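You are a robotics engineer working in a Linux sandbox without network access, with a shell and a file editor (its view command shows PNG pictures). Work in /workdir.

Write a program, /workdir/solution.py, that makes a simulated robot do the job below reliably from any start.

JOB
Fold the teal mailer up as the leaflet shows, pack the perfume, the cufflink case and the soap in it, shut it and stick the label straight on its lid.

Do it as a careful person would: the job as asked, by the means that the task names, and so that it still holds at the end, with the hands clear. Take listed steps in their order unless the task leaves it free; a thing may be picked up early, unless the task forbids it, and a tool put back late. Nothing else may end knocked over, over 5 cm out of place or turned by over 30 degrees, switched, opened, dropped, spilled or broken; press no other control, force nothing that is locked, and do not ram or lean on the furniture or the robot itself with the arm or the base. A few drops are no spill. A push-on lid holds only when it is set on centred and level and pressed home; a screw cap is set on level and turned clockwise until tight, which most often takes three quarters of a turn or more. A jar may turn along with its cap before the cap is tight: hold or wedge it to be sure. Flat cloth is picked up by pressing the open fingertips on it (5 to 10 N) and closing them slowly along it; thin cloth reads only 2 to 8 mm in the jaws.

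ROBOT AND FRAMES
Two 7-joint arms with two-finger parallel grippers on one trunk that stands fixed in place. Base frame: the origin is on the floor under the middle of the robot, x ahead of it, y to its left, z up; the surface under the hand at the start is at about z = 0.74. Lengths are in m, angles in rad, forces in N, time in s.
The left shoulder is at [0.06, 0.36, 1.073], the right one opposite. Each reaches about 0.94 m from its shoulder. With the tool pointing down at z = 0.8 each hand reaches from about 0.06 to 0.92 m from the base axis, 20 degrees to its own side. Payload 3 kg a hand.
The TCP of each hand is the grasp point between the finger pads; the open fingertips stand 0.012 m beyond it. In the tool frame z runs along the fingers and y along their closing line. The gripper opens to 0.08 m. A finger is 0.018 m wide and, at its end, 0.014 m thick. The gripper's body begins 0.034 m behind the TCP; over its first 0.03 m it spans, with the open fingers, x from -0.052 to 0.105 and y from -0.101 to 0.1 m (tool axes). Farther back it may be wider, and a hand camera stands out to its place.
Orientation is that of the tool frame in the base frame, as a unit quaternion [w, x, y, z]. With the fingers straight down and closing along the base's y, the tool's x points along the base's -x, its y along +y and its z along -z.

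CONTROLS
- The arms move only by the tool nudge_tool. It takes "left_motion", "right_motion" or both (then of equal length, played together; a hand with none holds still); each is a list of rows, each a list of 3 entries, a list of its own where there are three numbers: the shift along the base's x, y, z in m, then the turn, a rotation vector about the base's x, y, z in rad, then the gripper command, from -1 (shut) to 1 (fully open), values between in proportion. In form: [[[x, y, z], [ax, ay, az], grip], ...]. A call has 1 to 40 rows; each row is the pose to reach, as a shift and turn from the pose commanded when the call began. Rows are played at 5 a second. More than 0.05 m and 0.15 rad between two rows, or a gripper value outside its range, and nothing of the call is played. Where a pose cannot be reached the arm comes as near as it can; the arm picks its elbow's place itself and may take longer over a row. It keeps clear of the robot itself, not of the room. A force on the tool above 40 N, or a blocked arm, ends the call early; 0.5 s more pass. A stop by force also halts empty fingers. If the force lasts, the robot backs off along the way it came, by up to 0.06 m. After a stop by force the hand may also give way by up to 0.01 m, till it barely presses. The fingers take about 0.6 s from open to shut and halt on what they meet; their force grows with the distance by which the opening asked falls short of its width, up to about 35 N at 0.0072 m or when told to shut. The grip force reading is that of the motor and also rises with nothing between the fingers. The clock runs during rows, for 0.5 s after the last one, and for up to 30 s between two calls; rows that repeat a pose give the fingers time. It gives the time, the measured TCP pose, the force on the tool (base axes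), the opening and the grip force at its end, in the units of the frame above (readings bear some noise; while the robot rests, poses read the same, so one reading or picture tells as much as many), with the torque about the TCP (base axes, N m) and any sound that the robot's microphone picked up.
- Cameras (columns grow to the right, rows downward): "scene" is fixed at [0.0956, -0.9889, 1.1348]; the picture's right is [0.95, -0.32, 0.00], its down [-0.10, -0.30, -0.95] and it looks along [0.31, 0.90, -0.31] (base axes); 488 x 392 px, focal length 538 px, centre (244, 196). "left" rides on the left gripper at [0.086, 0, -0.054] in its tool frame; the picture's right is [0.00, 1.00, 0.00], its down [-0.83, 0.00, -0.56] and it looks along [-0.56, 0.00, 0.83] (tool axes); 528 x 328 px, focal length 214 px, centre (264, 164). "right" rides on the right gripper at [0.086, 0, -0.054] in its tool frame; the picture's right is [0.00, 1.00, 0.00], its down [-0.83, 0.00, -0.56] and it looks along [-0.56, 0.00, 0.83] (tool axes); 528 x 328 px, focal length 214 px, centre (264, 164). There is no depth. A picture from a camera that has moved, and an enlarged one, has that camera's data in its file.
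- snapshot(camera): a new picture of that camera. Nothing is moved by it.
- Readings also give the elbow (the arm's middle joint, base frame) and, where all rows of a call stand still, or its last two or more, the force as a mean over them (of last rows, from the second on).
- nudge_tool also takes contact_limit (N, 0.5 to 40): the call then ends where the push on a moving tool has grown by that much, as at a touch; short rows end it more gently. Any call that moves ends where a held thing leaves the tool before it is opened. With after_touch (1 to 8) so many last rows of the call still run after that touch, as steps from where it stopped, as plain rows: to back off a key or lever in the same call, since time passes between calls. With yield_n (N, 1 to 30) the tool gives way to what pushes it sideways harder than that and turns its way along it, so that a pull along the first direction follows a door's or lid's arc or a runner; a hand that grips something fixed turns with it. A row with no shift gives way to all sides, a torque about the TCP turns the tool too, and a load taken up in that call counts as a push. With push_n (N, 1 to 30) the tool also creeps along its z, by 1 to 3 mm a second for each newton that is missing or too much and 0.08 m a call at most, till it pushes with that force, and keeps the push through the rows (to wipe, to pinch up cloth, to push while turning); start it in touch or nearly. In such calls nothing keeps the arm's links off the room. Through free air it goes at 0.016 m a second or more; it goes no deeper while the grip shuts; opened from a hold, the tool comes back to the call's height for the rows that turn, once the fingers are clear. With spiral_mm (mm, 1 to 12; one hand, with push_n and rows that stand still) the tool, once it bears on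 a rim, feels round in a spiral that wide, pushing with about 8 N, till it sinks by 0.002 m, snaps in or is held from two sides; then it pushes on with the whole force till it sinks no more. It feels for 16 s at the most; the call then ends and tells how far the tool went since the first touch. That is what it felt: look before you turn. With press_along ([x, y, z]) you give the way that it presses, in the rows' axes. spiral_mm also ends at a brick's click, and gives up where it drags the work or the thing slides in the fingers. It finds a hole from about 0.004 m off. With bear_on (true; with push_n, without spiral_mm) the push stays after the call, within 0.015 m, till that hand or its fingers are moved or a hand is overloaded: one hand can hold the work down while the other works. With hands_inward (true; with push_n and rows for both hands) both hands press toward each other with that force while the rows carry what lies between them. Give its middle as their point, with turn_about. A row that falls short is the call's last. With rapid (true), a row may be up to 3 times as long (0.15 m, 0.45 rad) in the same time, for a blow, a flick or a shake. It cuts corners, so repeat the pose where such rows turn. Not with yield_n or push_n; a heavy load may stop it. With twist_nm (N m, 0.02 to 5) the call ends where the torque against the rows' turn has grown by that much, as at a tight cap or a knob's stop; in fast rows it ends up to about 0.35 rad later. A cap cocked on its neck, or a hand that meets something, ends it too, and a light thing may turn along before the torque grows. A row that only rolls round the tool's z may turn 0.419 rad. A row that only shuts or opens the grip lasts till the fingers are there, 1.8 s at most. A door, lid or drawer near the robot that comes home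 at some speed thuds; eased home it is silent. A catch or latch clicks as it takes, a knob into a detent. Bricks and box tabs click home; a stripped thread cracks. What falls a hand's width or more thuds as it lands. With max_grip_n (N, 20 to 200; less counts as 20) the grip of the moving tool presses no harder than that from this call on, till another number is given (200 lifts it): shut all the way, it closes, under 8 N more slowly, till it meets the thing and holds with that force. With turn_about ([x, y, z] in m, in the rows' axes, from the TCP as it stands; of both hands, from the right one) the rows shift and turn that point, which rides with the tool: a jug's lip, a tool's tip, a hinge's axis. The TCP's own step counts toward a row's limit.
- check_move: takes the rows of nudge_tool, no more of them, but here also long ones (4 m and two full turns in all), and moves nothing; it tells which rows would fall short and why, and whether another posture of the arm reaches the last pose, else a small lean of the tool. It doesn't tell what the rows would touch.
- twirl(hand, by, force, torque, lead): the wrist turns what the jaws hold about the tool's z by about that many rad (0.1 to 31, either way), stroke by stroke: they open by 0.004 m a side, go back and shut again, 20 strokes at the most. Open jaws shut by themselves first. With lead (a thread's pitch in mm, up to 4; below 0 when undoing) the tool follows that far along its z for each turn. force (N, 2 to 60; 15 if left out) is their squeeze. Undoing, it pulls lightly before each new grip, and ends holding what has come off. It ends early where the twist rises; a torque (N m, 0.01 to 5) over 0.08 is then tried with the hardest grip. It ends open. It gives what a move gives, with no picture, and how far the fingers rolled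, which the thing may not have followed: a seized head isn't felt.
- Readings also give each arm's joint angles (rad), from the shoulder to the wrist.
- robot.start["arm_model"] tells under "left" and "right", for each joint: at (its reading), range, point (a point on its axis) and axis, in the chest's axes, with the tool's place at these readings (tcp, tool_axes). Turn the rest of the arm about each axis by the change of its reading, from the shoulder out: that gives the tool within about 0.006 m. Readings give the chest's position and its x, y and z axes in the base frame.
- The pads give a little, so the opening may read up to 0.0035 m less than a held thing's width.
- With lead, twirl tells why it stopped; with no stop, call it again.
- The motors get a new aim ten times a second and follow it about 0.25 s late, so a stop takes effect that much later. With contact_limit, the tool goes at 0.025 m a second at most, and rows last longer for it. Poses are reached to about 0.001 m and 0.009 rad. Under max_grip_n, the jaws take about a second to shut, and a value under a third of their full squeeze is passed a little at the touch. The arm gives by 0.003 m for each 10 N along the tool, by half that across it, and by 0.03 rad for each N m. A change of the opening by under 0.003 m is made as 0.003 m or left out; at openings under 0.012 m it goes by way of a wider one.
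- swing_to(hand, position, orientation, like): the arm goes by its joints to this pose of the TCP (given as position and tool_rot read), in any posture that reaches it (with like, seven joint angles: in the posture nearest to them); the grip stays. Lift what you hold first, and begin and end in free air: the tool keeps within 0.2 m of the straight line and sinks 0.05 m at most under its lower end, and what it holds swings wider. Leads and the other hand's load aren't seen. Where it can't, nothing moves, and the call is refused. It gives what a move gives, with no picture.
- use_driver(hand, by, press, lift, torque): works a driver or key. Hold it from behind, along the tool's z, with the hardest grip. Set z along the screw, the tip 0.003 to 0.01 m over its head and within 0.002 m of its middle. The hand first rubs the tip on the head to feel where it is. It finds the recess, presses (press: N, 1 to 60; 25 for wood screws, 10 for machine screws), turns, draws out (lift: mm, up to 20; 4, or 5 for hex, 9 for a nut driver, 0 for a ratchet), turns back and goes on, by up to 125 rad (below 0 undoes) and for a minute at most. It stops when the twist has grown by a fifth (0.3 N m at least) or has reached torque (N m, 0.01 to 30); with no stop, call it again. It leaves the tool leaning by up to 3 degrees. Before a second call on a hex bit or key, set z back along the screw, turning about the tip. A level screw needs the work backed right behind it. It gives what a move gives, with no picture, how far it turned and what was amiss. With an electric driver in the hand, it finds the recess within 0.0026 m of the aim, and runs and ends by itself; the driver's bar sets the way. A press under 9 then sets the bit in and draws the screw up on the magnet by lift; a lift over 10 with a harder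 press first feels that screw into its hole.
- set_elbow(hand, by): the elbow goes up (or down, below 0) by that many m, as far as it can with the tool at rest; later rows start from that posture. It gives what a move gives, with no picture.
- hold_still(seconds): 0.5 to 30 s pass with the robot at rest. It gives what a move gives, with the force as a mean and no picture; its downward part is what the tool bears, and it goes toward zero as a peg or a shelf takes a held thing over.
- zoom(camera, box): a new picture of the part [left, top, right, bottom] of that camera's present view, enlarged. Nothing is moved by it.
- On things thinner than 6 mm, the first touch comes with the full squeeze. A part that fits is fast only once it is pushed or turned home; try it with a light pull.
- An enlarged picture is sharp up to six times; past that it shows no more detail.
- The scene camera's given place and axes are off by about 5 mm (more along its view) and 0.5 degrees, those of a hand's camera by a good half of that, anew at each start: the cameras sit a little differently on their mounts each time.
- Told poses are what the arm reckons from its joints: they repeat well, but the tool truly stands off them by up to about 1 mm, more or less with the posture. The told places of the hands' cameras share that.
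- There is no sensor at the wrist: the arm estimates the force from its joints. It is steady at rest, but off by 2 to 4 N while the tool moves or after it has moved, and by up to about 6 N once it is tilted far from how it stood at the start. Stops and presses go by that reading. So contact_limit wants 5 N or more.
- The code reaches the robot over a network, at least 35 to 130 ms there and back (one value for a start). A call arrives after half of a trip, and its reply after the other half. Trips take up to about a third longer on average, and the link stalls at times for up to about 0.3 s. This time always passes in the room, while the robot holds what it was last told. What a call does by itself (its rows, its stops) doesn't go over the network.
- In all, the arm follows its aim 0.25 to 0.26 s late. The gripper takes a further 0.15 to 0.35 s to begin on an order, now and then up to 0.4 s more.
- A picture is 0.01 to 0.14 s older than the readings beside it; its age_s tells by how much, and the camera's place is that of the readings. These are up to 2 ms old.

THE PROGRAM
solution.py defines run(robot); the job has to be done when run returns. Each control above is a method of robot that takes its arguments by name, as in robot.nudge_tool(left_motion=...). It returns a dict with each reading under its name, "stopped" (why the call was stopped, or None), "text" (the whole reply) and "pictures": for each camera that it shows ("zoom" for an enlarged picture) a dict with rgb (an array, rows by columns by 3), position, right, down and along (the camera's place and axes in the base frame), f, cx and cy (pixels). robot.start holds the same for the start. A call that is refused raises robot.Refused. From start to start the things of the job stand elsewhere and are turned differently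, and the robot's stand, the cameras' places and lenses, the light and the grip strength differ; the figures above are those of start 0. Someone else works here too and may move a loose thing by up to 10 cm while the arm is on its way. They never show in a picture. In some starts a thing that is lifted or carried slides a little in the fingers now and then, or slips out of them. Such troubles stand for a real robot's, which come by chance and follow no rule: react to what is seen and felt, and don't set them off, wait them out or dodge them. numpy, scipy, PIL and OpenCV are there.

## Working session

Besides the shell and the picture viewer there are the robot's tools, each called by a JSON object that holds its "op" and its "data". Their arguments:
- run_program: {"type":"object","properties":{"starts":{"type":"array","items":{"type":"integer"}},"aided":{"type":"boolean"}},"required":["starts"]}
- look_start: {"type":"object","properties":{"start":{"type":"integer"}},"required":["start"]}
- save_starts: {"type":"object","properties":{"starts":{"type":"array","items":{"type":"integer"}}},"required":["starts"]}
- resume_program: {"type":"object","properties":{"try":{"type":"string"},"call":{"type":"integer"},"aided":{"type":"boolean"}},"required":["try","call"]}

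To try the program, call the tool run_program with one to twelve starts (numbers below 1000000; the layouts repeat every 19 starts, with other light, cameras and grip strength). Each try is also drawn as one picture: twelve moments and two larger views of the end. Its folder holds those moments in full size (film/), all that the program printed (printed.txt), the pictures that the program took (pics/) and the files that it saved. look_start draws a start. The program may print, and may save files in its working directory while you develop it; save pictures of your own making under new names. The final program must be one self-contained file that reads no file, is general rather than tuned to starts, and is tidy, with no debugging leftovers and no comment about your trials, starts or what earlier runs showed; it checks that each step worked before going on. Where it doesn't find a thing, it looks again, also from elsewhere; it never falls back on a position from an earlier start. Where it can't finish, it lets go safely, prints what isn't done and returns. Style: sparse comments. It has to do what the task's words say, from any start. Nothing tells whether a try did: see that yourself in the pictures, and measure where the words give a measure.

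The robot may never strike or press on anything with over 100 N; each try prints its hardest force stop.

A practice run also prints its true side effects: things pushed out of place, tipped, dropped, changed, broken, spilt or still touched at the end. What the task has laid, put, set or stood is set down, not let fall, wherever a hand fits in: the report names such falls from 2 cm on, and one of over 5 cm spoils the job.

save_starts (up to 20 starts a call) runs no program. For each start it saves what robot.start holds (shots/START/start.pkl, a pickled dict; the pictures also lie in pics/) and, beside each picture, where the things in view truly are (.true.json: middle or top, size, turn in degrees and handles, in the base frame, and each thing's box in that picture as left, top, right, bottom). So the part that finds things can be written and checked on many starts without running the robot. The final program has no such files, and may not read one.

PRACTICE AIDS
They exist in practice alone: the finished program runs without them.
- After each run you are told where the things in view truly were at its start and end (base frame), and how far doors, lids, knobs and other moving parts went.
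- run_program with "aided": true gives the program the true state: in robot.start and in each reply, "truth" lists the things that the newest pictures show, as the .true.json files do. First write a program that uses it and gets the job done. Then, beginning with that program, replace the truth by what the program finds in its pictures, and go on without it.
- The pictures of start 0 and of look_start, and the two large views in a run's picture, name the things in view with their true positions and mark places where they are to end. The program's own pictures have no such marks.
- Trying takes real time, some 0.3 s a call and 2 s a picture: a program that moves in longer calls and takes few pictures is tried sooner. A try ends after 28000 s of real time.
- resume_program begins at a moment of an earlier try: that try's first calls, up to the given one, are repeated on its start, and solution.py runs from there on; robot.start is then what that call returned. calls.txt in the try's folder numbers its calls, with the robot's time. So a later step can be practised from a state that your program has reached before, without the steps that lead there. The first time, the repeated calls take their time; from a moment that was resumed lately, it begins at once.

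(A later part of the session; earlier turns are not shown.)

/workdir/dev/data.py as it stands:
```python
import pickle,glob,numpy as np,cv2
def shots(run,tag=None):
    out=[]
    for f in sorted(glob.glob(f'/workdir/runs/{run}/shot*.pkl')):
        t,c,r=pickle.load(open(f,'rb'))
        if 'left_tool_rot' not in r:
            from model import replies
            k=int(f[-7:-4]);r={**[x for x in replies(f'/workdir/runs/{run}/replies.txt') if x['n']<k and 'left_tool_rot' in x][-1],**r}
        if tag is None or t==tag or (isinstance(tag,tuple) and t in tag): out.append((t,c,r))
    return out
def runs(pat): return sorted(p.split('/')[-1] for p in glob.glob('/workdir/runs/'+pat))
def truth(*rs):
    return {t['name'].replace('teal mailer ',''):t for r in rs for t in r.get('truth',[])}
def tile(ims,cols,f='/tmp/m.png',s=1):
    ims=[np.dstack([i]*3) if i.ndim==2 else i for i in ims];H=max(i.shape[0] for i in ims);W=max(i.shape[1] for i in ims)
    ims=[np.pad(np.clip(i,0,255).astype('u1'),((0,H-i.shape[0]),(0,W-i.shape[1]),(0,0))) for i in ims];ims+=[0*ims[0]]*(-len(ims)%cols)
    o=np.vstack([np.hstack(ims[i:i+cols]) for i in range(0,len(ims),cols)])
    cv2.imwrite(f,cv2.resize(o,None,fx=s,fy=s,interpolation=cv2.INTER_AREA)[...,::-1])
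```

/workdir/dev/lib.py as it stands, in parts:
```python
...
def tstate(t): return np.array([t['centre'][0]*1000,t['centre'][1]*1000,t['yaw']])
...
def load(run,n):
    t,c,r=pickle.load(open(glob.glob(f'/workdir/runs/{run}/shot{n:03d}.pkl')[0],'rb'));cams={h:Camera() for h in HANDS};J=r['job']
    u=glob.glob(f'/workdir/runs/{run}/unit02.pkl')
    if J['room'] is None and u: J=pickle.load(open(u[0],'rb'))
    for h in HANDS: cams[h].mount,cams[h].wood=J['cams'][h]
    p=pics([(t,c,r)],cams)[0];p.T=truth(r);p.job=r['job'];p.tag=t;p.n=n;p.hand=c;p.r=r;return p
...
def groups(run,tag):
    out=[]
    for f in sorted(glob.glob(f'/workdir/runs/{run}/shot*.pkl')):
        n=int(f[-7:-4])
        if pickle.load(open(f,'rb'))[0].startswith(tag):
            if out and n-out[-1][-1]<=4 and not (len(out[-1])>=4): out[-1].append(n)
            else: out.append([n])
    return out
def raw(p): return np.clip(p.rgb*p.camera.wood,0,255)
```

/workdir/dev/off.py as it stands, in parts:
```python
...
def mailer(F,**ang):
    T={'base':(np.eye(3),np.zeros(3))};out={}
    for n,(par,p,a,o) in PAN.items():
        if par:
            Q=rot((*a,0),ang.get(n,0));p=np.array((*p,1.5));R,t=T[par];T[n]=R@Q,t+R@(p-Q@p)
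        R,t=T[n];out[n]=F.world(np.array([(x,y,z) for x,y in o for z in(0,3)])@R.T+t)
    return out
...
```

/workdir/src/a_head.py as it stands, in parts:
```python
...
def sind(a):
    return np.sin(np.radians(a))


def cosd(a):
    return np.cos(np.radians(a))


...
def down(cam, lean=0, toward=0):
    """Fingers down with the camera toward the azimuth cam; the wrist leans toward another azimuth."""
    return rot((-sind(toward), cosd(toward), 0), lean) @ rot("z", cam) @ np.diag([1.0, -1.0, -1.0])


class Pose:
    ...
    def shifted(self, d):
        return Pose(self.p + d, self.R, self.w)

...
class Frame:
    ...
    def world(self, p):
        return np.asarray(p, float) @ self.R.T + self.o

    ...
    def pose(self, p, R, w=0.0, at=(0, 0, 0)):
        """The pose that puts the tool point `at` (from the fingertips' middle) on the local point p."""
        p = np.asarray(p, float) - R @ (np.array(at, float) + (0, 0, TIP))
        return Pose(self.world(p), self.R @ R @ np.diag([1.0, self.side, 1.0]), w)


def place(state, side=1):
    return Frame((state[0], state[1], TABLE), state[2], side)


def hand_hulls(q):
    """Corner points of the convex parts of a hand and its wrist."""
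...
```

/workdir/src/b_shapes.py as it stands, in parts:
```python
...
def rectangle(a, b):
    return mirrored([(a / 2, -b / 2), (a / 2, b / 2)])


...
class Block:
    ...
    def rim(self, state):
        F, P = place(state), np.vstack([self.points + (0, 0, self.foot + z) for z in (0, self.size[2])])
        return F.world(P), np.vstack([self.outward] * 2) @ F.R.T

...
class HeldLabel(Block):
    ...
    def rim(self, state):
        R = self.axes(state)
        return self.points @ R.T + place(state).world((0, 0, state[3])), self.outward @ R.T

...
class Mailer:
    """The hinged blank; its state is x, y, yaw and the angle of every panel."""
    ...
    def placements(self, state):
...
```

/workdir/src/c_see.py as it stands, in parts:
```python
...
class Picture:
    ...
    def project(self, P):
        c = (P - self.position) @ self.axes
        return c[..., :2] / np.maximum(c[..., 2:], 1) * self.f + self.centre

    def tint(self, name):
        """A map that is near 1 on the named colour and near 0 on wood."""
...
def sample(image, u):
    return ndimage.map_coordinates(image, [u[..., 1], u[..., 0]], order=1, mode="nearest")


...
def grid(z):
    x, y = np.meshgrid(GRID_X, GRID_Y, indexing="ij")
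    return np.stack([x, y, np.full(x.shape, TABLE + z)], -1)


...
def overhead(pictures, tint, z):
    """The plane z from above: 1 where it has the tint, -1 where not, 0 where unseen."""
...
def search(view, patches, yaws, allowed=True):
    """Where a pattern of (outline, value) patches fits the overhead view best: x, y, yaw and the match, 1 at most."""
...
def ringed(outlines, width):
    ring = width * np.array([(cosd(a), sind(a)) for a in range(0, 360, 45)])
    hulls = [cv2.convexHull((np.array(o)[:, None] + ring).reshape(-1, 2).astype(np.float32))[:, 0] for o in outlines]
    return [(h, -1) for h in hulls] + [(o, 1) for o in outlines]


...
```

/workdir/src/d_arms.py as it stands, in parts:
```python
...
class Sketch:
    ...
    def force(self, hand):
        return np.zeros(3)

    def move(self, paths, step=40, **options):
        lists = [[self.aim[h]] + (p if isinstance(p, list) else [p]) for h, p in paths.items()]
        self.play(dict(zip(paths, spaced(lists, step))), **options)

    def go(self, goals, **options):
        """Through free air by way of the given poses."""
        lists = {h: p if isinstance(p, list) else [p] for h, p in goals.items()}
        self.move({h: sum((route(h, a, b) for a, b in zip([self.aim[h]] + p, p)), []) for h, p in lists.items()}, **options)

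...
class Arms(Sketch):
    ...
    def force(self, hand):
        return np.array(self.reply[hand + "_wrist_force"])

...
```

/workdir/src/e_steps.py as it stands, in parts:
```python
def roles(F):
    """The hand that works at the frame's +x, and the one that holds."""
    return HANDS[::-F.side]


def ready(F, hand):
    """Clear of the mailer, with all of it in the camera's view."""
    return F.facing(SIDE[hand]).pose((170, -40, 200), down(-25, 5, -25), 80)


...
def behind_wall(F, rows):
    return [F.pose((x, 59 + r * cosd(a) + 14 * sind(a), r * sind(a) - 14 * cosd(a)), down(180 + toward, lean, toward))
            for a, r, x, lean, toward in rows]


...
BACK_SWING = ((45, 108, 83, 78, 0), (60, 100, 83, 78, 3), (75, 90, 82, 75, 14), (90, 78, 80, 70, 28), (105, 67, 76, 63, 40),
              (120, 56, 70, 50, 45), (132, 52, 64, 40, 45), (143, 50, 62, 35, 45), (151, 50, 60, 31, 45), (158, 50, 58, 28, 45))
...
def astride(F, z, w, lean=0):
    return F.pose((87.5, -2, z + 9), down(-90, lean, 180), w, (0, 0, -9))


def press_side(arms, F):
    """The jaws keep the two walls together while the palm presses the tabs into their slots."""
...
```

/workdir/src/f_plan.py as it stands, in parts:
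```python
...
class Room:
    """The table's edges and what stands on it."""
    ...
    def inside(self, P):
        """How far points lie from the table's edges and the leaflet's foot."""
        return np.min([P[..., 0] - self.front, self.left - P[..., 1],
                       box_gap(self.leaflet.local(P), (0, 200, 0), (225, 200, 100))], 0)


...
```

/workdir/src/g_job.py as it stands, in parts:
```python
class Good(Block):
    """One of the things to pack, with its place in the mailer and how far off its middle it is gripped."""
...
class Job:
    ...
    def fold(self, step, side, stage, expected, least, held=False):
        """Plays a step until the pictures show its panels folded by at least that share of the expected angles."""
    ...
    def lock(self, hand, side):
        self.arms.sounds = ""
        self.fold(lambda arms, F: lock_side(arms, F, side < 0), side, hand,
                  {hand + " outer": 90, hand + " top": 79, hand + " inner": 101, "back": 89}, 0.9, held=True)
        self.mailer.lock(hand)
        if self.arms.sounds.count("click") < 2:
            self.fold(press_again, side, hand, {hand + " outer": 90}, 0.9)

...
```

```bash
cd /workdir; cat dev/t_goods.py; cat dev/lib.py; cat dev/layouts.py | head -40
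```

```text
from lib import *
import sys
GOODS=lambda:[Good("perfume", "pink", (80, 30, 22), (-36, 2, 90)),Good("cufflink case", "black", (50, 40, 20), (23, 19, 0), 10),Good("soap", "yellow", (52, 36, 18), (23, -23, 0))]
def f(b,P,allowed):
    st,match=search(overhead(P,b.tint,.6*b.size[2]),ringed([rectangle(*b.size[:2])],12),range(-180,0,6),allowed)
    st,share=max((fit(b,st+(0,0,t),P) for t in(0,45,90,-45)),key=lambda f:f[1]);return st,match,share
res={}
for run in sum((runs(a) for a in sys.argv[1:]),[]):
    for tag,n in [('wide',g[0]) for g in groups(run,'survey')[:1]]+[('sight',n) for g in groups(run,'sight') for n in g]:
        p=load(run,n);u=glob.glob(f'runs/{run}/unit*.pkl');room=Room(*pickle.load(open(sorted(u)[-1],'rb'))['room'],None)
        for b in GOODS():
            if b.name not in p.T: continue
            t=tstate(p.T[b.name]);ok=(room.inside(grid(0))>0)&(grid(0)[...,0]<800);d=np.linalg.norm(grid(0)[...,:2]-t[:2],axis=-1)
            kind='wide' if p.position[2]>1050 else 'near'
            if sample(p.clear,p.project(b.rim(t)[0])).min()>.9 and (kind=='wide' or np.linalg.norm(p.position[:2]-t[:2])<130) and p.T[b.name]['centre'][2]<.7525:
                s,m,sh=f(b,[p],ok&(d<60));res.setdefault((b.name,kind),[]).append((*np.abs(wrap(s-t,180)),m,sh,run,n))
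            s,m,sh=f(b,[p],ok&(d>75));res.setdefault((b.name,'false'),[]).append((0,0,0,m,sh,run,n))
np.set_printoptions(precision=2)
for k,v in sorted(res.items()):
    A=np.array([x[:5] for x in v])
    if k[1]=='false': print(k,len(v),[(round(float(x[3]),2),round(float(x[4]),2),x[5][1:],x[6]) for x in sorted(v,key=lambda x:-x[3]-x[4])[:3]])
    else: print(k,len(v),'max err',A[:,:3].max(0),'mean',A[:,:3].mean(0),'match',np.sort(A[:,3])[:3],'share',np.sort(A[:,4])[:3],v[A[:,4].argmin()][5:])
import glob as _g
for _f in sorted(_g.glob('/workdir/src/*.py')): exec(compile(open(_f).read(),_f,'exec'))
from data import *
np.set_printoptions(precision=1,suppress=True,linewidth=200)
def pose_of(r,h):
    w,x,y,z=r[h+'_tool_rot'];return Pose(np.array(r[h+'_position'])*1000,Rot.from_quat([x,y,z,w]).as_matrix(),r[h+'_width']*1000)
def pics(S,cams):
    return [Picture(r['pictures'][c],cams[c],[P for h in HANDS for P in hand_hulls(pose_of(r,h))[4*(h==c):]]) for t,c,r in S]
def tstate(t): return np.array([t['centre'][0]*1000,t['centre'][1]*1000,t['yaw']])
def show(p,thing,state,s=2,reach=2.5,base=None):
    im=cv2.resize(np.clip(p.rgb*p.camera.wood if base is None else np.dstack([base*160+60]*3),0,255).astype('u1'),None,fx=s,fy=s,interpolation=cv2.INTER_CUBIC)
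    i,u,n,o,st=p.edges(thing,state,reach)
    for a,b,c in zip(u,o,st): cv2.circle(im,tuple(np.round(((a+.5)*s-.5)*8).astype(int).tolist()),10,(0,255,0) if c>.25 and abs(b)<1.5 else (255,0,0),-1,cv2.LINE_AA,3)
    return im
TN={'front':'front wall','back':'back wall','lid':'lid','tuck':'tuck flap'}
for _h in HANDS:
    for _a,_b in(('front ear','front ear'),('back ear','back ear'),('outer','outer wall'),('top','wall top'),('inner','inner wall'),('wing','lid wing')): TN[f'{_h} {_a}']=f'{_h} {_b}'
def ab(n): return ''.join(w[0] for w in TN[n].split()).upper() if n!='lid' else 'LID'
def load(run,n):
    t,c,r=pickle.load(open(glob.glob(f'/workdir/runs/{run}/shot{n:03d}.pkl')[0],'rb'));cams={h:Camera() for h in HANDS};J=r['job']
    u=glob.glob(f'/workdir/runs/{run}/unit02.pkl')
    if J['room'] is None and u: J=pickle.load(open(u[0],'rb'))
    for h in HANDS: cams[h].mount,cams[h].wood=J['cams'][h]
    p=pics([(t,c,r)],cams)[0];p.T=truth(r);p.job=r['job'];p.tag=t;p.n=n;p.hand=c;p.r=r;return p
def true_state(T):
    m=Mailer();m.state[:3]=tstate(T['teal mailer'])
    for a,b in TN.items():
        if b in T: m[a]=T[b]['now']
    return m.state
def groups(run,tag):
    out=[]
    for f in sorted(glob.glob(f'/workdir/runs/{run}/shot*.pkl')):
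        n=int(f[-7:-4])
        if pickle.load(open(f,'rb'))[0].startswith(tag):
            if out and n-out[-1][-1]<=4 and not (len(out[-1])>=4): out[-1].append(n)
            else: out.append([n])
    return out
def raw(p): return np.clip(p.rgb*p.camera.wood,0,255)
# mailer, perfume, case, soap, label, front, left, leaflet foot
L={0:((419,-301,7),(419,184,131),(527,257,150),(303,82,170),(382,-506,-86),196,500,(644,52,-84)),
1:((399,-193,-82),(403,169,-85),(504,202,-155),(653,77,6),(524,-479,-85),244,504,(728,153,-92)),
5:((403,-129,25),(445,190,85),(547,139,-161),(578,264,-14),(438,-490,-55),244,500,(706,120,-81)),
8:((363,-12,-117),(469,310,180),(588,132,-137),(365,348,104),(562,-420,-88),196,552,(670,208,-98)),
11:((422,6,-109),(517,285,5),(402,272,68),(607,198,39),(443,-446,-89),296,552,(716,212,-91)),
12:((519,13,-117),(721,167,149),(647,266,118),(458,368,159),(664,-324,-97),390,648,(900,163,-86)),
14:((436,-68,-176),(524,227,131),(607,119,-32),(415,246,44),(608,-464,-65),244,552,(747,188,-92)),
4:((533,30,-21),(394,252,-120),(685,363,-68),(533,372,-71),(535,-272,-118),296,552,(825,230,-90)),
7:((482,49,-144),(485,337,55),(656,369,88),(350,300,0),(382,-283,-56),244,552,(722,270,-90)),
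13:((384,46,-105),(350,379,-155),(492,363,98),(567,214,152),(528,-254,-112),196,600,(690,200,-85)),
16:((472,-152,128),(422,263,-171),(503,171,-146),(330,169,2),(401,-466,-124),196,552,(705,140,-88)),
2:((490,-272,72),(465,142,-93),(410,26,-59),(309,90,-34),(348,-549,-94),196,450,(740,-10,-90)),
18:((349,-145,-73),(404,208,-17),(525,199,-146),(571,321,76),(323,-536,-86),196,450,(680,0,-82))}
```

```bash
cd /workdir; ./py dev/t_goods.py '074_*' '067_*' 2>&1 | cut -c1-220; cat > /tmp/p.py <<'E'
from lib import *
for run in runs('074_*')+runs('067_*'):
    n=groups(run,'survey')[0][0];p=load(run,n);o=''
    for name,tint,size in(('perfume','pink',(80,30,22)),('soap','yellow',(52,36,18)),('cufflink case','black',(50,40,20))):
        if name not in p.T: continue
        t=tstate(p.T[name]);P=place(t).world(np.mgrid[-.35:.36:.1,-.35:.36:.1,1:2].reshape(3,-1).T*size)
        v=sample(p.tint(tint),p.project(P));P=place(t).world(np.array([(55*cosd(a),55*sind(a),0) for a in range(0,360,20)]))
        o+=f' {tint} {np.percentile(v,20):.2f} {np.median(v):.2f} bg {np.median(sample(p.tint(tint),p.project(P))):.2f};'
    print(run,p.camera.wood,o)
E
./py /tmp/p.py
```

```text
Traceback (most recent call last):
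  File "/workdir/dev/t_goods.py", line 10, in <module>
    p=load(run,n);u=glob.glob(f'runs/{run}/unit*.pkl');room=Room(*pickle.load(open(sorted(u)[-1],'rb'))['room'],None)
                                                            ~~~~^^^^^^^^^^^^^^^^^^^^^^^^^^^^^^^^^^^^^^^^^^^^^^^^^^^^^
TypeError: Value after * must be an iterable, not NoneType
074_start13 [99.1 79.  58.6]  pink 0.65 0.67 bg -0.04; yellow 0.67 0.73 bg 0.08; black 0.91 0.91 bg 0.14;
074_start16 [84.  69.7 51.8]  pink 0.66 0.69 bg -0.00; yellow 0.49 0.55 bg 0.01; black 0.94 0.95 bg 0.04;
074_start18 [90.8 75.8 58.7]  pink 0.62 0.64 bg -0.00; yellow 0.85 0.90 bg 0.24; black 0.82 0.85 bg 0.05;
074_start2 [87.2 72.1 56.9]  pink 0.64 0.67 bg 0.02; yellow 0.57 0.65 bg 0.09; black 0.90 0.90 bg 0.04;
074_start3 [83.8 70.9 55.2]  pink 0.68 0.70 bg 0.01; yellow 0.69 0.74 bg 0.16; black 0.82 0.85 bg 0.07;
074_start4 [111.2  86.4  62.8]  pink 0.58 0.61 bg -0.05; yellow 0.72 0.84 bg 0.11; black 0.83 0.91 bg 0.00;
074_start5 [92.4 72.  56.4]  pink 0.50 0.52 bg -0.14; yellow 0.78 0.82 bg 0.18; black 0.85 0.88 bg 0.07;
074_start9 [118.6  95.6  75.7]  pink 0.55 0.58 bg -0.11; yellow 0.70 0.75 bg 0.08; black 0.96 0.97 bg 0.10;
067_start0 [81.7 69.4 57.4]  pink 0.61 0.63 bg -0.01; yellow 0.60 0.68 bg 0.14; black 0.84 0.87 bg 0.01;
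067_start12 [99.3 81.1 61.8]  pink 0.59 0.61 bg -0.09; yellow 0.87 0.93 bg 0.21; black 0.82 0.84 bg 0.02;
067_start14 [118.4  97.1  73.5]  pink 0.58 0.60 bg -0.09; yellow 0.53 0.55 bg 0.03; black 0.83 0.88 bg 0.03;
067_start30 [134.3 117.1  89.2]  pink 0.70 0.73 bg 0.02; yellow 0.58 0.60 bg -0.02; black 0.97 0.98 bg 0.03;
067_start6 [133.5 119.   92.1]  pink 0.65 0.68 bg 0.00; yellow 0.50 0.56 bg -0.02; black 0.99 1.01 bg 0.10;
067_start7 [150.4 126.2  94.1]  pink 0.72 0.75 bg 0.03; black 0.75 0.81 bg 0.06;
```

```bash
cd /workdir; ./ed <<'E'
@@ c_see
"pink": 2.4 * (R - G) + (B - G), "yellow": 0.6 * (R + G) - 1.2 * B}
=>
"pink": 3.7 * (R - G) + 1.5 * (B - G), "yellow": 0.9 * (R + G) - 1.8 * B}
@@ c_see
np.maximum(pink, yellow) < 0.2,
=>
np.maximum(pink, yellow) < 0.3,
@@ dev/t_goods.py
        p=load(run,n);u=glob.glob(f'runs/{run}/unit*.pkl');room=Room(*pickle.load(open(sorted(u)[-1],'rb'))['room'],None)
=>
        p=load(run,n);u=glob.glob(f'runs/{run}/unit*.pkl');room=Room(*(pickle.load(open(sorted(u)[-1],'rb'))['room'] or (244,500,(706,120,-81))),None)
E
./py dev/t_goods.py '074_*' '067_*' 2>&1 | cut -c1-220
```

```text
('cufflink case', 'false') 123 [(0.65, 0.66, '74_start16', 423), (0.52, 0.71, '74_start13', 266), (0.46, 0.75, '74_start3', 42)]
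('cufflink case', 'near') 43 max err [ 7.56  5.42 89.58] mean [1.25 0.75 2.47] match [0.37 0.38 0.58] share [0.34 0.39 0.48] ('074_start2', 363)
('cufflink case', 'wide') 19 max err [40.1  39.59 88.33] mean [ 3.48  3.48 14.35] match [0.34 0.42 0.42] share [0.45 0.48 0.5 ] ('074_start2', 359)
('perfume', 'false') 123 [(0.57, 0.69, '74_start16', 423), (0.28, 0.63, '74_start2', 355), (0.27, 0.57, '67_start30', 2)]
('perfume', 'near') 34 max err [2.16 1.6  0.86] mean [1.02 0.55 0.33] match [0.65 0.73 0.74] share [0.69 0.7  0.7 ] ('074_start3', 53)
('perfume', 'wide') 15 max err [4.62 3.99 1.66] mean [1.77 1.   0.5 ] match [0.77 0.82 0.84] share [1. 1. 1.] ('074_start13', 2)
('soap', 'false') 122 [(0.36, 0.58, '67_start0', 31), (0.37, 0.56, '67_start0', 22), (0.45, 0.45, '74_start16', 423)]
('soap', 'near') 29 max err [2.25 0.98 1.05] mean [0.92 0.42 0.41] match [0.59 0.61 0.61] share [0.75 0.75 0.75] ('074_start13', 39)
('soap', 'wide') 16 max err [2.06 2.05 1.35] mean [1.09 0.88 0.41] match [0.66 0.67 0.71] share [0.98 1.   1.  ] ('074_start16', 2)
```

```bash
cd /workdir; cat > /tmp/p.py <<'E'
from lib import *
ims=[]
b=Good("cufflink case", "black", (50, 40, 20), (23, 19, 0), 10)
for run,n in(('074_start13',266),('074_start3',42),('074_start2',359),('074_start2',363)):
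    p=load(run,n);t=tstate(p.T[b.name]);u=glob.glob(f'runs/{run}/unit*.pkl');room=Room(*pickle.load(open(sorted(u)[-1],'rb'))['room'],None)
    ok=(room.inside(grid(0))>0)&(grid(0)[...,0]<800);d=np.linalg.norm(grid(0)[...,:2]-t[:2],axis=-1)
    im=raw(p).astype('u1').copy();im=np.clip(im*1.6,0,255).astype('u1')
    for al,c in((ok&(d<60),(0,255,0)),(ok&(d>75),(255,0,0))):
        st,m=search(overhead([p],'black',12),ringed([rectangle(50,40)],12),range(-180,0,6),al);print(run,n,st,round(m,2),t)
        for x in p.project(b.rim(st)[0]): cv2.circle(im,tuple(map(int,x)),0,c,-1)
    ims+=[im,np.dstack([np.clip(p.tint('black')*200+30,0,255)]*3).astype('u1')]
tile(ims,2)
E
./py /tmp/p.py
```

```text
074_start13 266 [544. 412. -84.] 0.64 [537. 410.  90.]
074_start13 266 [404. 204. -90.] 0.52 [537. 410.  90.]
074_start3 42 [468. 372.  -6.] 0.0 [440. 366.  90.]
074_start3 42 [ 708. -384. -138.] 0.46 [440. 366.  90.]
074_start2 359 [504. 112. -90.] 0.34 [544. 146. -90.]
074_start2 359 [472. 108. -90.] 0.5 [544. 146. -90.]
074_start2 363 [544. 160. -12.] 0.38 [544. 146. -90.]
074_start2 363 [468. 104. -96.] 0.47 [544. 146. -90.]
```

View /tmp/m.png

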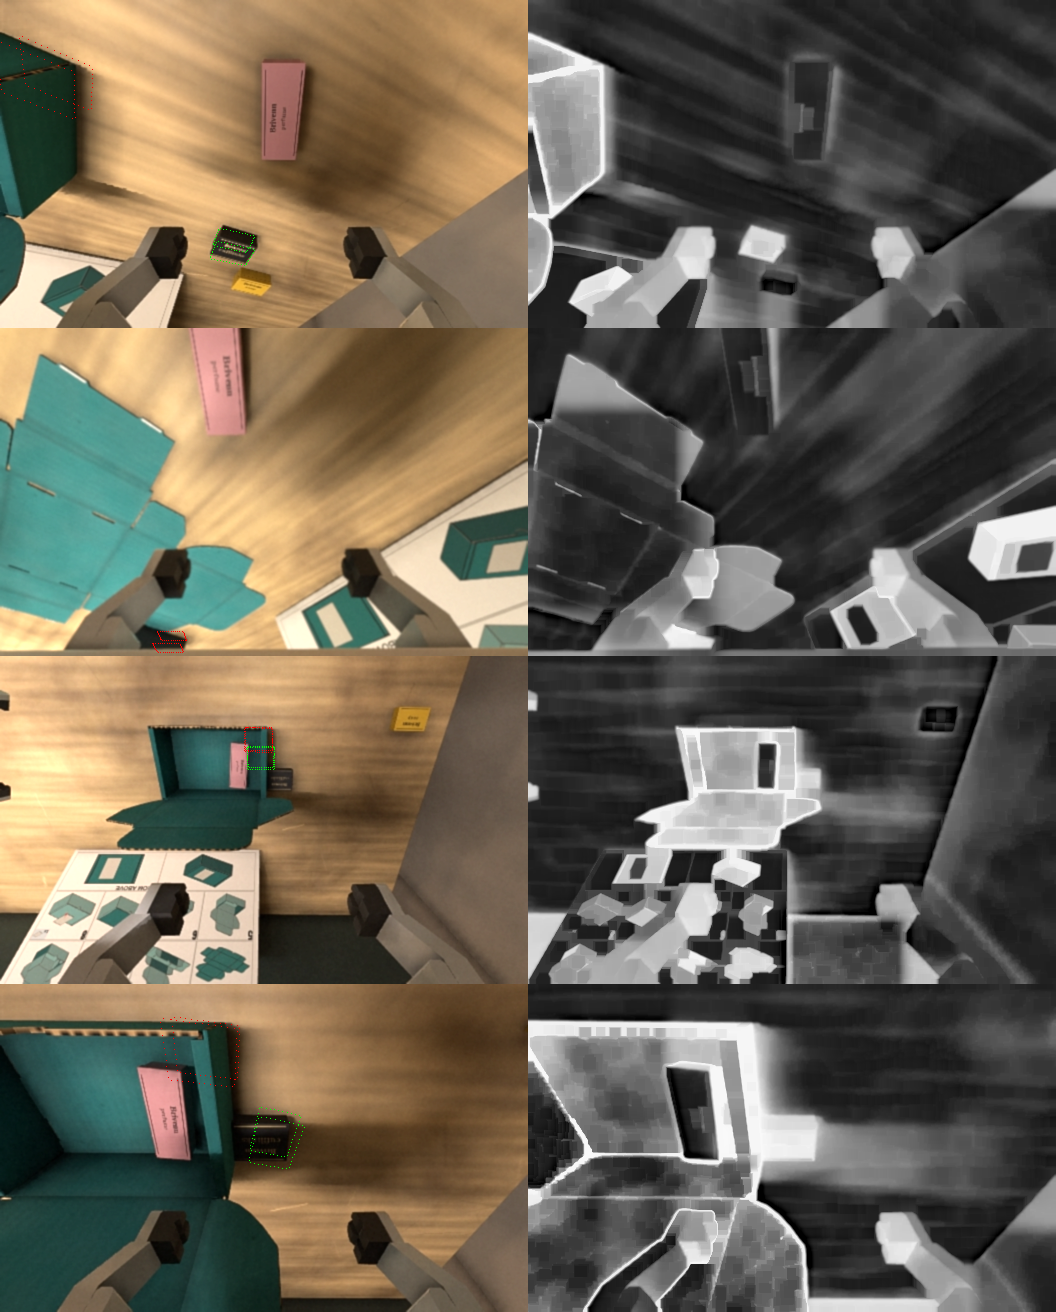

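```bash
cd /workdir; ./ed <<'E'
@@ c_see
np.ones((101, 101), np.uint8)), (15, 15))
=>
np.ones((101, 101), np.uint8)), (15, 15))
                value *= np.clip(6.2 - 10 * ndimage.maximum_filter(cv2.blur(self.tint("teal"), (5, 5)), 9), 0, 1)
E
./py dev/t_goods.py '074_*' '067_*' 2>&1 | cut -c1-220;./py /tmp/p.py
```

```text
('cufflink case', 'false') 123 [(0.55, 0.91, '74_start3', 42), (0.53, 0.8, '74_start3', 2), (0.52, 0.8, '74_start3', 34)]
('cufflink case', 'near') 43 max err [ 8.79  5.42 89.58] mean [1.45 0.92 2.51] match [0.52 0.53 0.58] share [0.32 0.45 0.5 ] ('074_start18', 354)
('cufflink case', 'wide') 19 max err [ 4.57 13.04 88.28] mean [1.31 1.9  5.77] match [0.62 0.63 0.67] share [0.52 0.66 0.68] ('074_start18', 316)
('perfume', 'false') 123 [(0.57, 0.69, '74_start16', 423), (0.28, 0.63, '74_start2', 355), (0.27, 0.57, '67_start30', 2)]
('perfume', 'near') 34 max err [2.16 1.6  0.86] mean [1.02 0.55 0.33] match [0.65 0.73 0.74] share [0.69 0.7  0.7 ] ('074_start3', 53)
('perfume', 'wide') 15 max err [4.62 3.99 1.66] mean [1.77 1.   0.5 ] match [0.77 0.82 0.84] share [1. 1. 1.] ('074_start13', 2)
('soap', 'false') 122 [(0.36, 0.58, '67_start0', 31), (0.37, 0.56, '67_start0', 22), (0.45, 0.45, '74_start16', 423)]
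('soap', 'near') 29 max err [2.25 0.98 1.05] mean [0.92 0.42 0.41] match [0.59 0.61 0.61] share [0.75 0.75 0.75] ('074_start13', 39)
('soap', 'wide') 16 max err [2.06 2.05 1.35] mean [1.09 0.88 0.41] match [0.66 0.67 0.71] share [0.98 1.   1.  ] ('074_start16', 2)
074_start13 266 [544. 412. -84.] 0.64 [537. 410.  90.]
074_start13 266 [540. 324. -60.] 0.33 [537. 410.  90.]
074_start3 42 [468. 404. -42.] 0.0 [440. 366.  90.]
074_start3 42 [ 708. -372.  -12.] 0.55 [440. 366.  90.]
074_start2 359 [ 548.  152. -180.] 0.8 [544. 146. -90.]
074_start2 359 [ 712. -212.  -60.] 0.36 [544. 146. -90.]
074_start2 363 [544. 144.  -6.] 0.53 [544. 146. -90.]
074_start2 363 [656.  36. -90.] 0.33 [544. 146. -90.]
```

View /tmp/m.png

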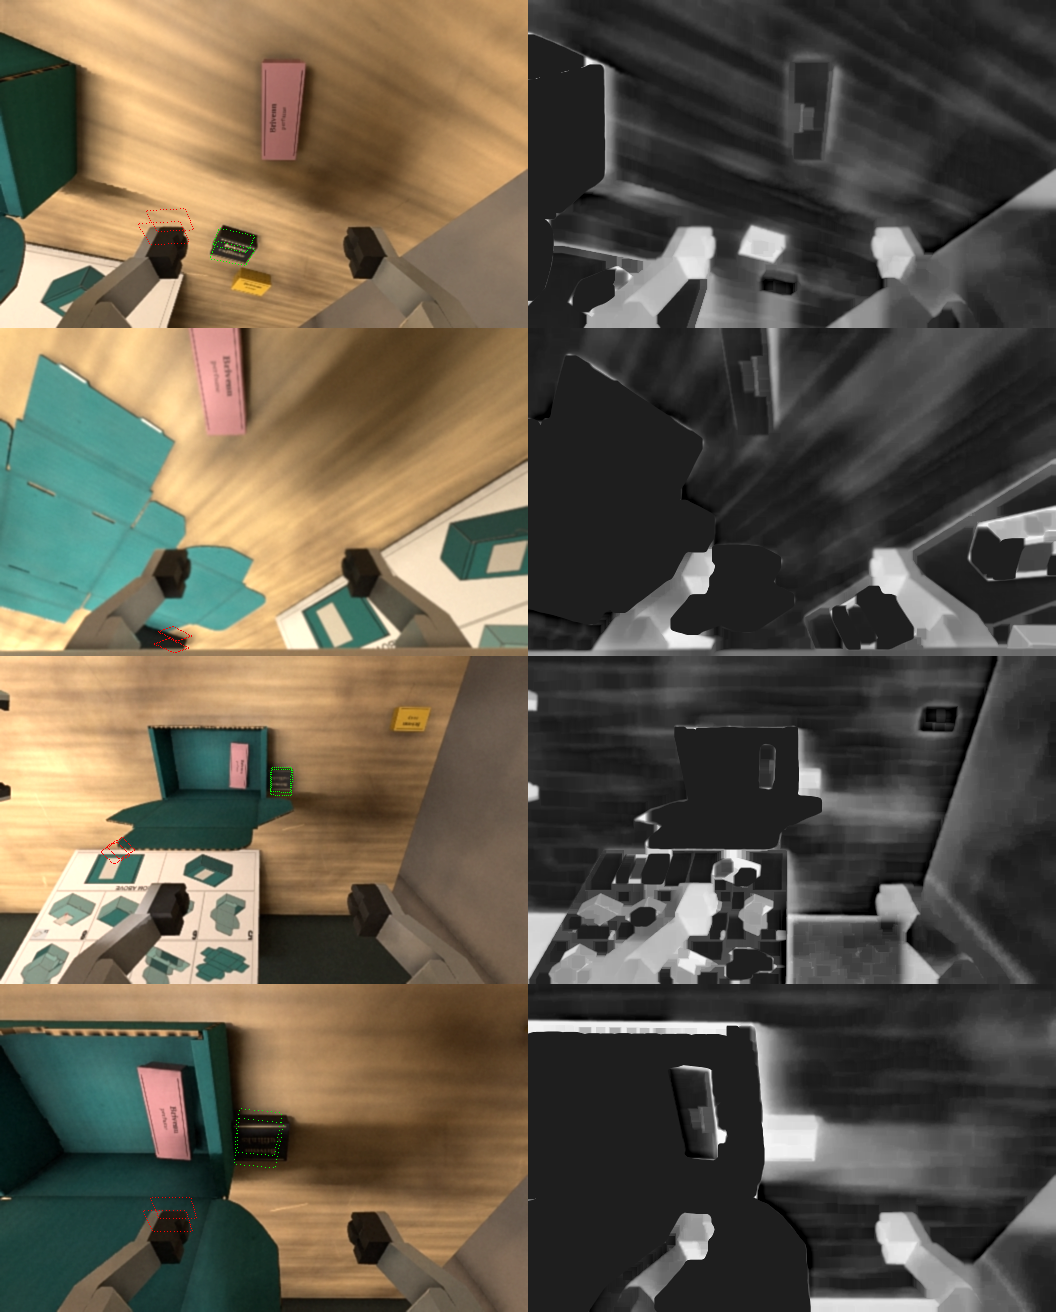

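```bash
cd /workdir; grep -n "click" runs/074_start18/log.txt | cut -c1-170; sed -n '/^#### unit 13/,/^#### unit 14/p' runs/074_start18/log.txt | cut -c1-150 | head -40
```

```text
169:176 354s press_side+6 lF=-3,8,26  LIW=101 LWT=80 !! heard: click, click
224:234 479s press_side+7   !! heard: click, click
#### unit 13 right call 221
222 459s lock_side+12 lF=2,-1,7  
223 460s lock_side+14 lF=1,-0,9  RIW=41 RBE=85 RWT=4 ROW=50 
224 464s lock_side+15 lF=0,0,8  RIW=47 RBE=90 ROW=89 RFE=90 
225 465s lock_side+16   RIW=65 RWT=10 
226 468s free_wall+3   RIW=68 
227 470s lock_side+24   RIW=126 RWT=46 
228 472s press_side+3 rF=-0,-2,10  mailer=478,115,742,-90,0 RIW=123 RWT=54 
229 474s press_side+6 rF=-2,-4,11  RIW=120 RWT=60 
230 475s press_side+6 rF=-2,-4,12  RIW=116 RWT=63 
231 476s press_side+6 rF=-2,-5,18  RIW=110 RWT=70 
232 477s press_side+6 rF=-4,-6,21  RIW=106 RWT=74 
233 478s press_side+6 rF=-5,-6,23  RIW=101 RWT=79 
234 479s press_side+7   !! heard: click, click
235 482s press_side+8   
236 484s look+8   
239 487s look+10   
241 490s look+11   
242 492s look+10   
244 494s look+11   
  >look 475,117,-90 share=0.80 ov=0.85 cpu=0.6 err=-1.9,1.3,-0.3 RWT:64/78 RIW:41/101
#### unit 14 the perfume could not be call 244
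```

```bash
cd /workdir; ./lg 074_start16 10 11 190; ./lg 074_start2 13 14 190
```

```text
#### unit 10 left call 212
215 417s lock_side+14 rF=-1,-2,12  LOW=50 LWT=3 LIW=38 
216 420s lock_side+15 rF=-0,-2,11  LOW=88 LWT=5 LIW=47 LBE=89 LFE=89 
217 422s lock_side+16 rF=-1,-2,10  LOW=90 LWT=10 LIW=67 LBE=90 
218 424s free_wall+3   FW=86 
220 431s lock_side+23   mailer=488,-12,741,-92,0 LLW=9 LID=2 
221 434s lock_side+24 lF=1,-2,9  LWT=48 LIW=125 BW=89 LLW=16 
222 435s press_side+3   mailer=489,-9,741,-92,0 LIW=124 !! stopped in row 1 (left hand): the held thing left the tool; the commanded pose is now the measured one
223 437s press_side+3 lF=-5,3,12  mailer=492,-10,741,-91,0 LWT=54 
224 438s press_side+6 lF=-3,2,13  LWT=58 LIW=120 
225 439s press_side+6 lF=-4,1,13  LWT=64 LIW=116 
226 440s press_side+6 lF=-3,2,17  LWT=73 LIW=107 
227 440s press_side+6 lF=-3,4,20  LWT=80 LIW=101 !! heard: click, click
228 441s press_side+7   FW=88 
229 444s press_side+8   mailer=489,-9,741,-92,0 
  >look 490,-9,-92 share=0.87 ov=0.90 err=1.1,0.1,0.4 LFE:81/90 LBE:84/90
#### unit 11 fold_ears call 240
#### unit 13 right call 257
260 542s lock_side+14   RIW=37 RWT=5 RBE=85 ROW=51 
261 546s lock_side+15   RIW=45 RWT=7 RBE=89 ROW=89 RFE=90 
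262 547s lock_side+16   mailer=511,31,741,-90,0 RIW=65 RWT=12 
264 552s lock_side+24 rF=-0,-0,8  mailer=513,30,741,-90,0 RIW=126 RWT=47 
265 553s press_side+3   RWT=53 !! stopped in row 1 (right hand): the held thing left the tool; the commanded pose is now the measured one
266 555s press_side+3 rF=-2,-4,12  RIW=123 
267 556s press_side+6 rF=-3,-2,10  mailer=514,32,741,-90,0 RIW=121 RWT=58 
268 557s press_side+6 rF=-3,-3,13  RIW=116 RWT=64 
269 559s press_side+6 rF=-1,-5,14  RIW=105 RWT=75 
270 560s press_side+6 rF=-4,-6,18  RIW=102 RWT=78 
271 561s press_side+6 rF=-4,-6,22  !! heard: click, click
272 561s press_side+7   mailer=512,32,742,-90,0 
  >look 511,34,-90 share=0.82 ov=0.86 err=-2.2,1.9,-0.3 RWT:64/78 RIW:41/101
#### unit 14 the perfume could not be call 282
```

```bash
cd /workdir; ./ed <<'E'
@@ e_steps
    arms.move({work: [astride(F, 20, 13), astride(F, 18, 13)] + [astride(F, 18, 8.7)] * 3 + [astride(F, 16, 8.7)]})
    for z, lean in ((15, 2), (14, 4), (12, 5), (10, 5), (8.5, 5)):
        if arms.sounds.count("click") < 2:
            arms.move({work: [astride(F, z, 8.7, lean)] * 2})
    arms.move({work: astride(F, 19, 8.7, 2)})
    arms.move({work: [astride(F, 19, 24, 2), astride(F, 22, 30)] + [F.pose((62, -2, z), down(-90), 80) for z in (24, 40, 100)]}, 15)


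def press_again(arms, F):
    arms.go({roles(F)[0]: astride(F, 100, 60)})
    arms.move({roles(F)[0]: [astride(F, 30, 60), astride(F, 24, 30), astride(F, 22, 13), astride(F, 22, 13)]}, 8)
    press_side(arms, F)
=>
    arms.clicks = 0
    for w in (8.9, 9.8, 8.3):
        z = 16
        arms.move({work: [astride(F, 20, 13), astride(F, 18, 13)] + [astride(F, 18, w)] * 3 + [astride(F, z, w)]})
        for lean in (2, 4, 5, 5, 5, 5, 5, 5, 2, 0, 3, 6, 4):
            if arms.clicks < 2:
                z -= np.clip((33 - arms.force(work)[2]) / 3, 0, min(1.5, z - 4))
                arms.move({work: [astride(F, z, w, lean)] * 3})
        arms.move({work: astride(F, 19, w, 2)})
        if arms.clicks >= 2:
            break
    arms.move({work: [astride(F, 19, 24, 2), astride(F, 22, 30)] + [F.pose((62, -2, z), down(-90), 80) for z in (24, 40, 100)]}, 15)
@@ e_steps
        arms.move({hold: [prop(80), prop(80, 275), above], work: ready(F, work)})
=>
        arms.move({hold: [prop(80), prop(80, 275), above], work: ready(F, work)})
    if arms.clicks < 2:
        arms.move({work: [arms.aim[work]] * 150})  # A wall whose tabs have not taken creeps open.
@@ d_arms
        self.aim, self.poses, self.sounds = aim, [], ""
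=>
        self.aim, self.poses, self.clicks = aim, [], 0
@@ d_arms
            self.sounds += " ".join(re.findall(r"heard: (.*)", text))
=>
            self.clicks += " ".join(re.findall(r"heard: (.*)", text)).count("click")
@@ g_job
        self.arms.sounds = ""
        self.fold(lambda
=>
        self.fold(lambda
@@ g_job
        self.mailer.lock(hand)
        if self.arms.sounds.count("click") < 2:
            self.fold(press_again, side, hand, {hand + " outer": 90}, 0.9)
=>
        self.mailer.lock(hand)
@@ dev/fake.py
        r={'text':'','stopped':None}
=>
        r={'text':'heard: click','stopped':None}
E
sed -n '/^#### unit 5/,/^#### unit 6/p' runs/074_start4/log.txt | grep -v 'look+\|shot *$' | cut -c1-170 | tail -42; for r in 2 3 9 13 16 18; do echo == $r; grep -m4 'feel_edge\|lift_back+1[2-3]' runs/074_start$r/log.txt | cut -c1-120; done
```

```text
63 103s lift_back+12 rF=-2,-2,20  LLW=12 
64 107s lift_back+13 rF=-4,-5,22  mailer=436,10,741,-94,0 LLW=9 
65 110s lift_back+14 rF=-4,-4,22  
66 113s lift_back+15 rF=-4,-5,22  
67 114s lift_back+16   
69 125s swing_to   
  >look 436,12,-94 share=0.88 ov=0.95 cpu=0.2 err=1.3,0.7,0.0 LLW:0/9
72 127s shove+2   
73 129s shove+6 rF=-1,-1,7  
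74 131s shove+10 rF=-2,2,7  mailer=431,5,741,-90,0 
75 133s shove+11   
  >look 431,5,-90 share=0.87 ov=0.95 cpu=0.1 err=0.7,0.3,0.0 LLW:0/9
79 139s lift_back+9   
80 141s lift_back+11 rF=-6,-2,24  
81 143s feel_edge+2 rF=-6,-2,24  
82 145s feel_edge+4 rF=-6,-2,24  
83 150s lift_back+12 rF=-5,-4,26  LLW=24 
84 154s lift_back+13 lF=3,6,-3 rF=0,-1,24  mailer=435,3,741,-92,0 LLW=54 LID=5 
85 157s lift_back+14 lF=2,10,-0 rF=-2,-1,24  LLW=81 BW=59 
86 160s lift_back+15 rF=-2,-1,24  LLW=37 BW=17 
87 161s lift_back+16   
89 172s swing_to   
  >look 434,3,-92 share=0.94 ov=0.96 cpu=0.4 err=0.1,0.5,0.4 LID:-1/6
92 174s lift_back+9   LID=-1 
93 177s lift_back+11 rF=-6,-2,26  
94 179s feel_edge+2 rF=-6,-2,26  LLW=30 BW=8 
95 181s feel_edge+4 rF=-6,-2,26  LLW=44 BW=5 
96 186s lift_back+12 rF=-6,-3,26  LLW=50 BW=13 
97 190s lift_back+13 rF=-6,-2,26  
98 194s lift_back+14   mailer=413,-15,743,-91,1 LLW=60 LID=2 BW=51 !! stopped in row 13 (right hand): the force on the tool passed its limit at 50 N (the readings are fro
  !! Stopped stopped in row 13 (right hand): the force on the tool passed its limit
99 197s withdraw+8   mailer=412,-16,741,-93,0 LLW=50 BW=30 
100 201s withdraw+8   
  >look 412,-15,-93 share=0.94 ov=0.97 cpu=0.3 err=0.3,0.9,-0.2
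104 208s lift_back+9   
105 211s lift_back+11 rF=-5,-3,27  
106 212s feel_edge+2   mailer=407,-17,742,-92,0 LID=-1 BW=21 !! stopped in row 3 (right hand): the force on the tool passed its limit at 44 N (the readings are from after
  !! Stopped stopped in row 3 (right hand): the force on the tool passed its limit 
107 216s withdraw+8   
108 219s withdraw+8   
  >look 408,-16,-92 share=0.95 ov=0.97 cpu=0.3 err=1.1,0.5,0.3
  !! Trouble the mailer's back would not fold
== 2
89 160s feel_edge+2 rF=-5,-4,20  
90 162s feel_edge+4 rF=-5,-4,20  
91 167s lift_back+12 rF=-4,-5,19  LLW=20 
92 171s lift_back+13 rF=-4,-6,21  mailer=400,-23,742,-92,0 LLW=37 LID=5 
== 3
74 118s feel_edge+2 rF=-3,-3,22  
75 120s feel_edge+4 lF=2,9,1 rF=-4,-4,25  
76 125s lift_back+12 rF=-4,-4,25  LLW=21 
77 130s lift_back+13 lF=5,6,-0 rF=-0,-3,26  mailer=427,-16,742,-94,0 BW=9 LID=5 LLW=43 
== 9
45 69s feel_edge+2 rF=-4,-5,20  
46 71s feel_edge+4 lF=1,8,0 rF=-4,-5,20  
47 76s lift_back+12 rF=-4,-5,20  LLW=21 
48 80s lift_back+13 rF=-1,-3,19  mailer=446,8,742,-92,0 BW=10 LID=5 LLW=38 
== 13
70 111s feel_edge+2 rF=-4,-1,23  
71 113s feel_edge+4 rF=-4,-1,23  
72 118s lift_back+12 rF=-5,-4,24  LLW=20 
73 122s lift_back+13 lF=7,4,-4 rF=-2,-4,22  mailer=357,12,742,-91,0 LID=5 LLW=35 
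== 16
106 178s feel_edge+2 rF=-3,-2,23  
107 179s feel_edge+4 rF=-4,-3,23  
108 184s lift_back+12 rF=-4,-6,24  LLW=21 
109 188s lift_back+13 rF=-2,-4,22  mailer=379,-16,742,-91,0 LLW=36 LID=5 
== 18
52 79s feel_edge+2 rF=-3,-4,24  
53 81s feel_edge+4 rF=-3,-4,24  
54 86s lift_back+12 rF=-3,-4,24  LLW=20 
55 90s lift_back+13 lF=7,5,0 rF=-2,-5,24  mailer=344,-22,741,-92,0 LLW=36 LID=6 
```

```bash
cd /workdir; for r in 074_start{2,3,9,13,16,18} 067_start{0,6,7,12,14,30}; do echo "== $r $(grep -B30 -m1 'lift_back+' runs/$r/log.txt | grep '>look' | tail -1 | cut -c8-75)"; grep 'lift_back+1[2-6]' runs/$r/log.txt | sed 's/^[0-9]* [0-9]*s lift_back//;s/rF=[-0-9,]*//' | tr -s ' \n' ' ' | cut -c1-330; echo; done
```

```text
== 074_start2  395,-20,-90 share=0.95 ov=0.94 cpu=0.1 err=-0.9,1.2,-0.2
+12 LLW=20 +13 mailer=400,-23,742,-92,0 LLW=37 LID=5 +14 LLW=39 BW=100 LID=2 +15 LLW=22 BW=42 +16 mailer=398,-22,741,-91,0 

== 074_start3  421,-15,-91 share=0.96 ov=0.94 cpu=0.1 err=0.4,-2.2,-0.1
+12 LLW=21 +13 lF=5,6,-0 mailer=427,-16,742,-94,0 BW=9 LID=5 LLW=43 +14 lF=3,6,6 BW=101 LID=2 LLW=46 +15 mailer=425,-15,741,-93,0 BW=43 LLW=23 +16 

== 074_start9  440,9,-90 share=0.94 ov=0.96 cpu=0.1 err=-0.5,-0.1,0.2
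+12 LLW=21 +13 mailer=446,8,742,-92,0 BW=10 LID=5 LLW=38 +14 lF=2,8,5 BW=102 LID=1 +15 mailer=444,8,741,-91,0 BW=43 LLW=22 +16 

== 074_start13  353,14,-89 share=0.95 ov=0.96 cpu=0.1 err=-0.4,0.3,0.0
+12 LLW=20 +13 lF=7,4,-4 mailer=357,12,742,-91,0 LID=5 LLW=35 +14 lF=6,6,1 BW=101 LID=1 +15 mailer=355,12,741,-90,0 BW=43 LLW=21 +16 

== 074_start16  376,-15,-89 share=0.95 ov=0.95 cpu=0.2 err=0.0,-0.3,0.2
+12 LLW=21 +13 mailer=379,-16,742,-91,0 LLW=36 LID=5 +14 BW=102 LLW=31 LID=-0 +15 BW=43 LLW=22 +16 mailer=377,-16,741,-90,0 

== 074_start18  340,-19,-91 share=0.96 ov=0.95 cpu=0.1 err=-0.8,0.6,0.3
+12 LLW=20 +13 lF=7,5,0 mailer=344,-22,741,-92,0 LLW=36 LID=6 +14 lF=7,3,6 LLW=32 BW=102 LID=-1 +15 LLW=22 BW=44 +16 

== 067_start0  321,-82,-94 share=0.95 ov=0.95 cpu=0.1 err=0.7,-0.8,0.4
+12 LLW=20 +13 mailer=323,-83,742,-95,0 LID=5 LLW=36 +14 BW=102 LID=-0 LLW=25 +15 BW=44 LLW=21 +16 

== 067_start6  404,-27,-90 share=0.94 ov=0.96 cpu=0.1 err=1.4,-0.7,-0.2
+12 LLW=21 +13 mailer=407,-27,741,-92,0 LLW=36 LID=5 +14 LLW=29 BW=102 LID=-1 +15 LLW=22 BW=43 +16 

== 067_start7  402,66,-92 share=0.93 ov=0.95 cpu=0.1 err=1.2,-1.3,-0.2
+12 LLW=22 +13 mailer=406,65,741,-95,0 LID=5 LLW=42 +14 lF=3,7,7 BW=98 LLW=47 +15 BW=41 LLW=24 +16 mailer=404,65,741,-94,0 

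== 067_start12  456,6,-91 share=0.93 ov=0.96 cpu=0.1 err=-0.3,-1.2,-0.5
+12 LLW=22 +13 mailer=461,5,742,-93,0 LID=5 BW=9 LLW=43 +14 lF=1,9,9 LID=3 BW=100 LLW=49 +15 BW=42 LLW=25 +16 mailer=459,5,742,-92,0 

== 067_start14  423,-19,-93 share=0.94 ov=0.96 cpu=0.1 err=1.4,0.9,-0.1
+12 LLW=19 +13 mailer=426,-21,742,-95,0 LLW=36 LID=5 +14 LLW=30 LID=-0 BW=102 +15 LLW=21 BW=43 +16 

== 067_start30  401,6,-91 share=0.94 ov=0.96 cpu=0.1 err=0.0,-0.6,0.2
+12 LLW=21 +13 lF=3,6,3 mailer=405,5,741,-93,0 LID=5 LLW=37 +14 lF=2,5,8 LID=-2 BW=104 LLW=32 +15 BW=44 LLW=22 +16 
```

```bash
cd /workdir; cat > /tmp/p.py <<'E'
from lib import *
F=place((0,0,0));m=Mailer()
def gaps(q,**ang):
    for k,v in ang.items(): m[k.replace('_',' ')]=v
    T=dict(zip(m.panels,m.placements(m.state)));out=[]
    for part,name in((hand_hulls(q)[:4],'body'),([hand_hulls(q)[i] for i in(5,7)],'flare')):
        t=np.linspace(0,.5,40)[:,None,None,None];P=np.vstack([(P*t+P[:,None]*(1-t)).reshape(-1,3) for P in part])
        for n in('right wing','right back ear','lid'):
            R,o=T[n];L=(P-o)@R;i=list(m.panels).index(n);mid,nn=m.sides[i];d=(L@nn.T-(mid*nn).sum(1)).max(1)
            out.append(np.where(d>0,np.hypot(d,np.maximum(abs(L[:,2]-1.5)-1.5,0)),np.maximum(d,abs(L[:,2]-1.5)-4)+2.5).min())
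    return np.array(out)
for row in ((10,121,83,61,0),(21, 120, 83, 67, 0), (30, 115, 83, 74, 0))+BACK_SWING[:6]:
    print(row,*[gaps(behind_wall(F,[row])[0].shifted((dx,0,0)),back=row[0]-3,lid=4,right_wing=25) for dx in(0,-6)])
E
./py /tmp/p.py
```

```text
(10, 121, 83, 61, 0) [ 0.4  6.  36.4 -1.5 41.3 15. ] [-1.3  5.6 30.7 -1.5 40.9  9. ]
(21, 120, 83, 67, 0) [-1.4 14.4 39.7 -1.5 41.4 16.6] [-1.5 13.4 33.7 -1.5 41.  10.6]
(30, 115, 83, 74, 0) [-1.2 16.6 43.5 -1.5 36.3 18.4] [-1.4 15.2 37.5 -1.5 35.8 12.4]
(45, 108, 83, 78, 0) [ 0.3 23.  45.4 -1.5 30.9 19.3] [-1.3 20.9 39.4 -1.5 30.5 13.3]
(60, 100, 83, 78, 3) [ 0.6 27.  45.3 -0.7 28.7 19.6] [-1.3 25.  39.3 -1.5 28.3 13.6]
(75, 90, 82, 75, 14) [ 3.6 26.4 34.4  5.4 24.9 19.3] [ 0.2 24.7 28.5  2.9 24.5 13.4]
(90, 78, 80, 70, 28) [11.9 28.2 32.3 11.1 17.9 19. ] [ 6.9 25.4 27.   8.5 17.5 13.7]
(105, 67, 76, 63, 40) [21.9 26.2 40.5 15.2 13.1 18. ] [17.3 23.7 38.5 12.7 12.9 13.6]
(120, 56, 70, 50, 45) [25.5 26.6 39.7 15.2 13.8 15.3] [21.6 24.5 35.8 13.9 13.8 13.7]
```

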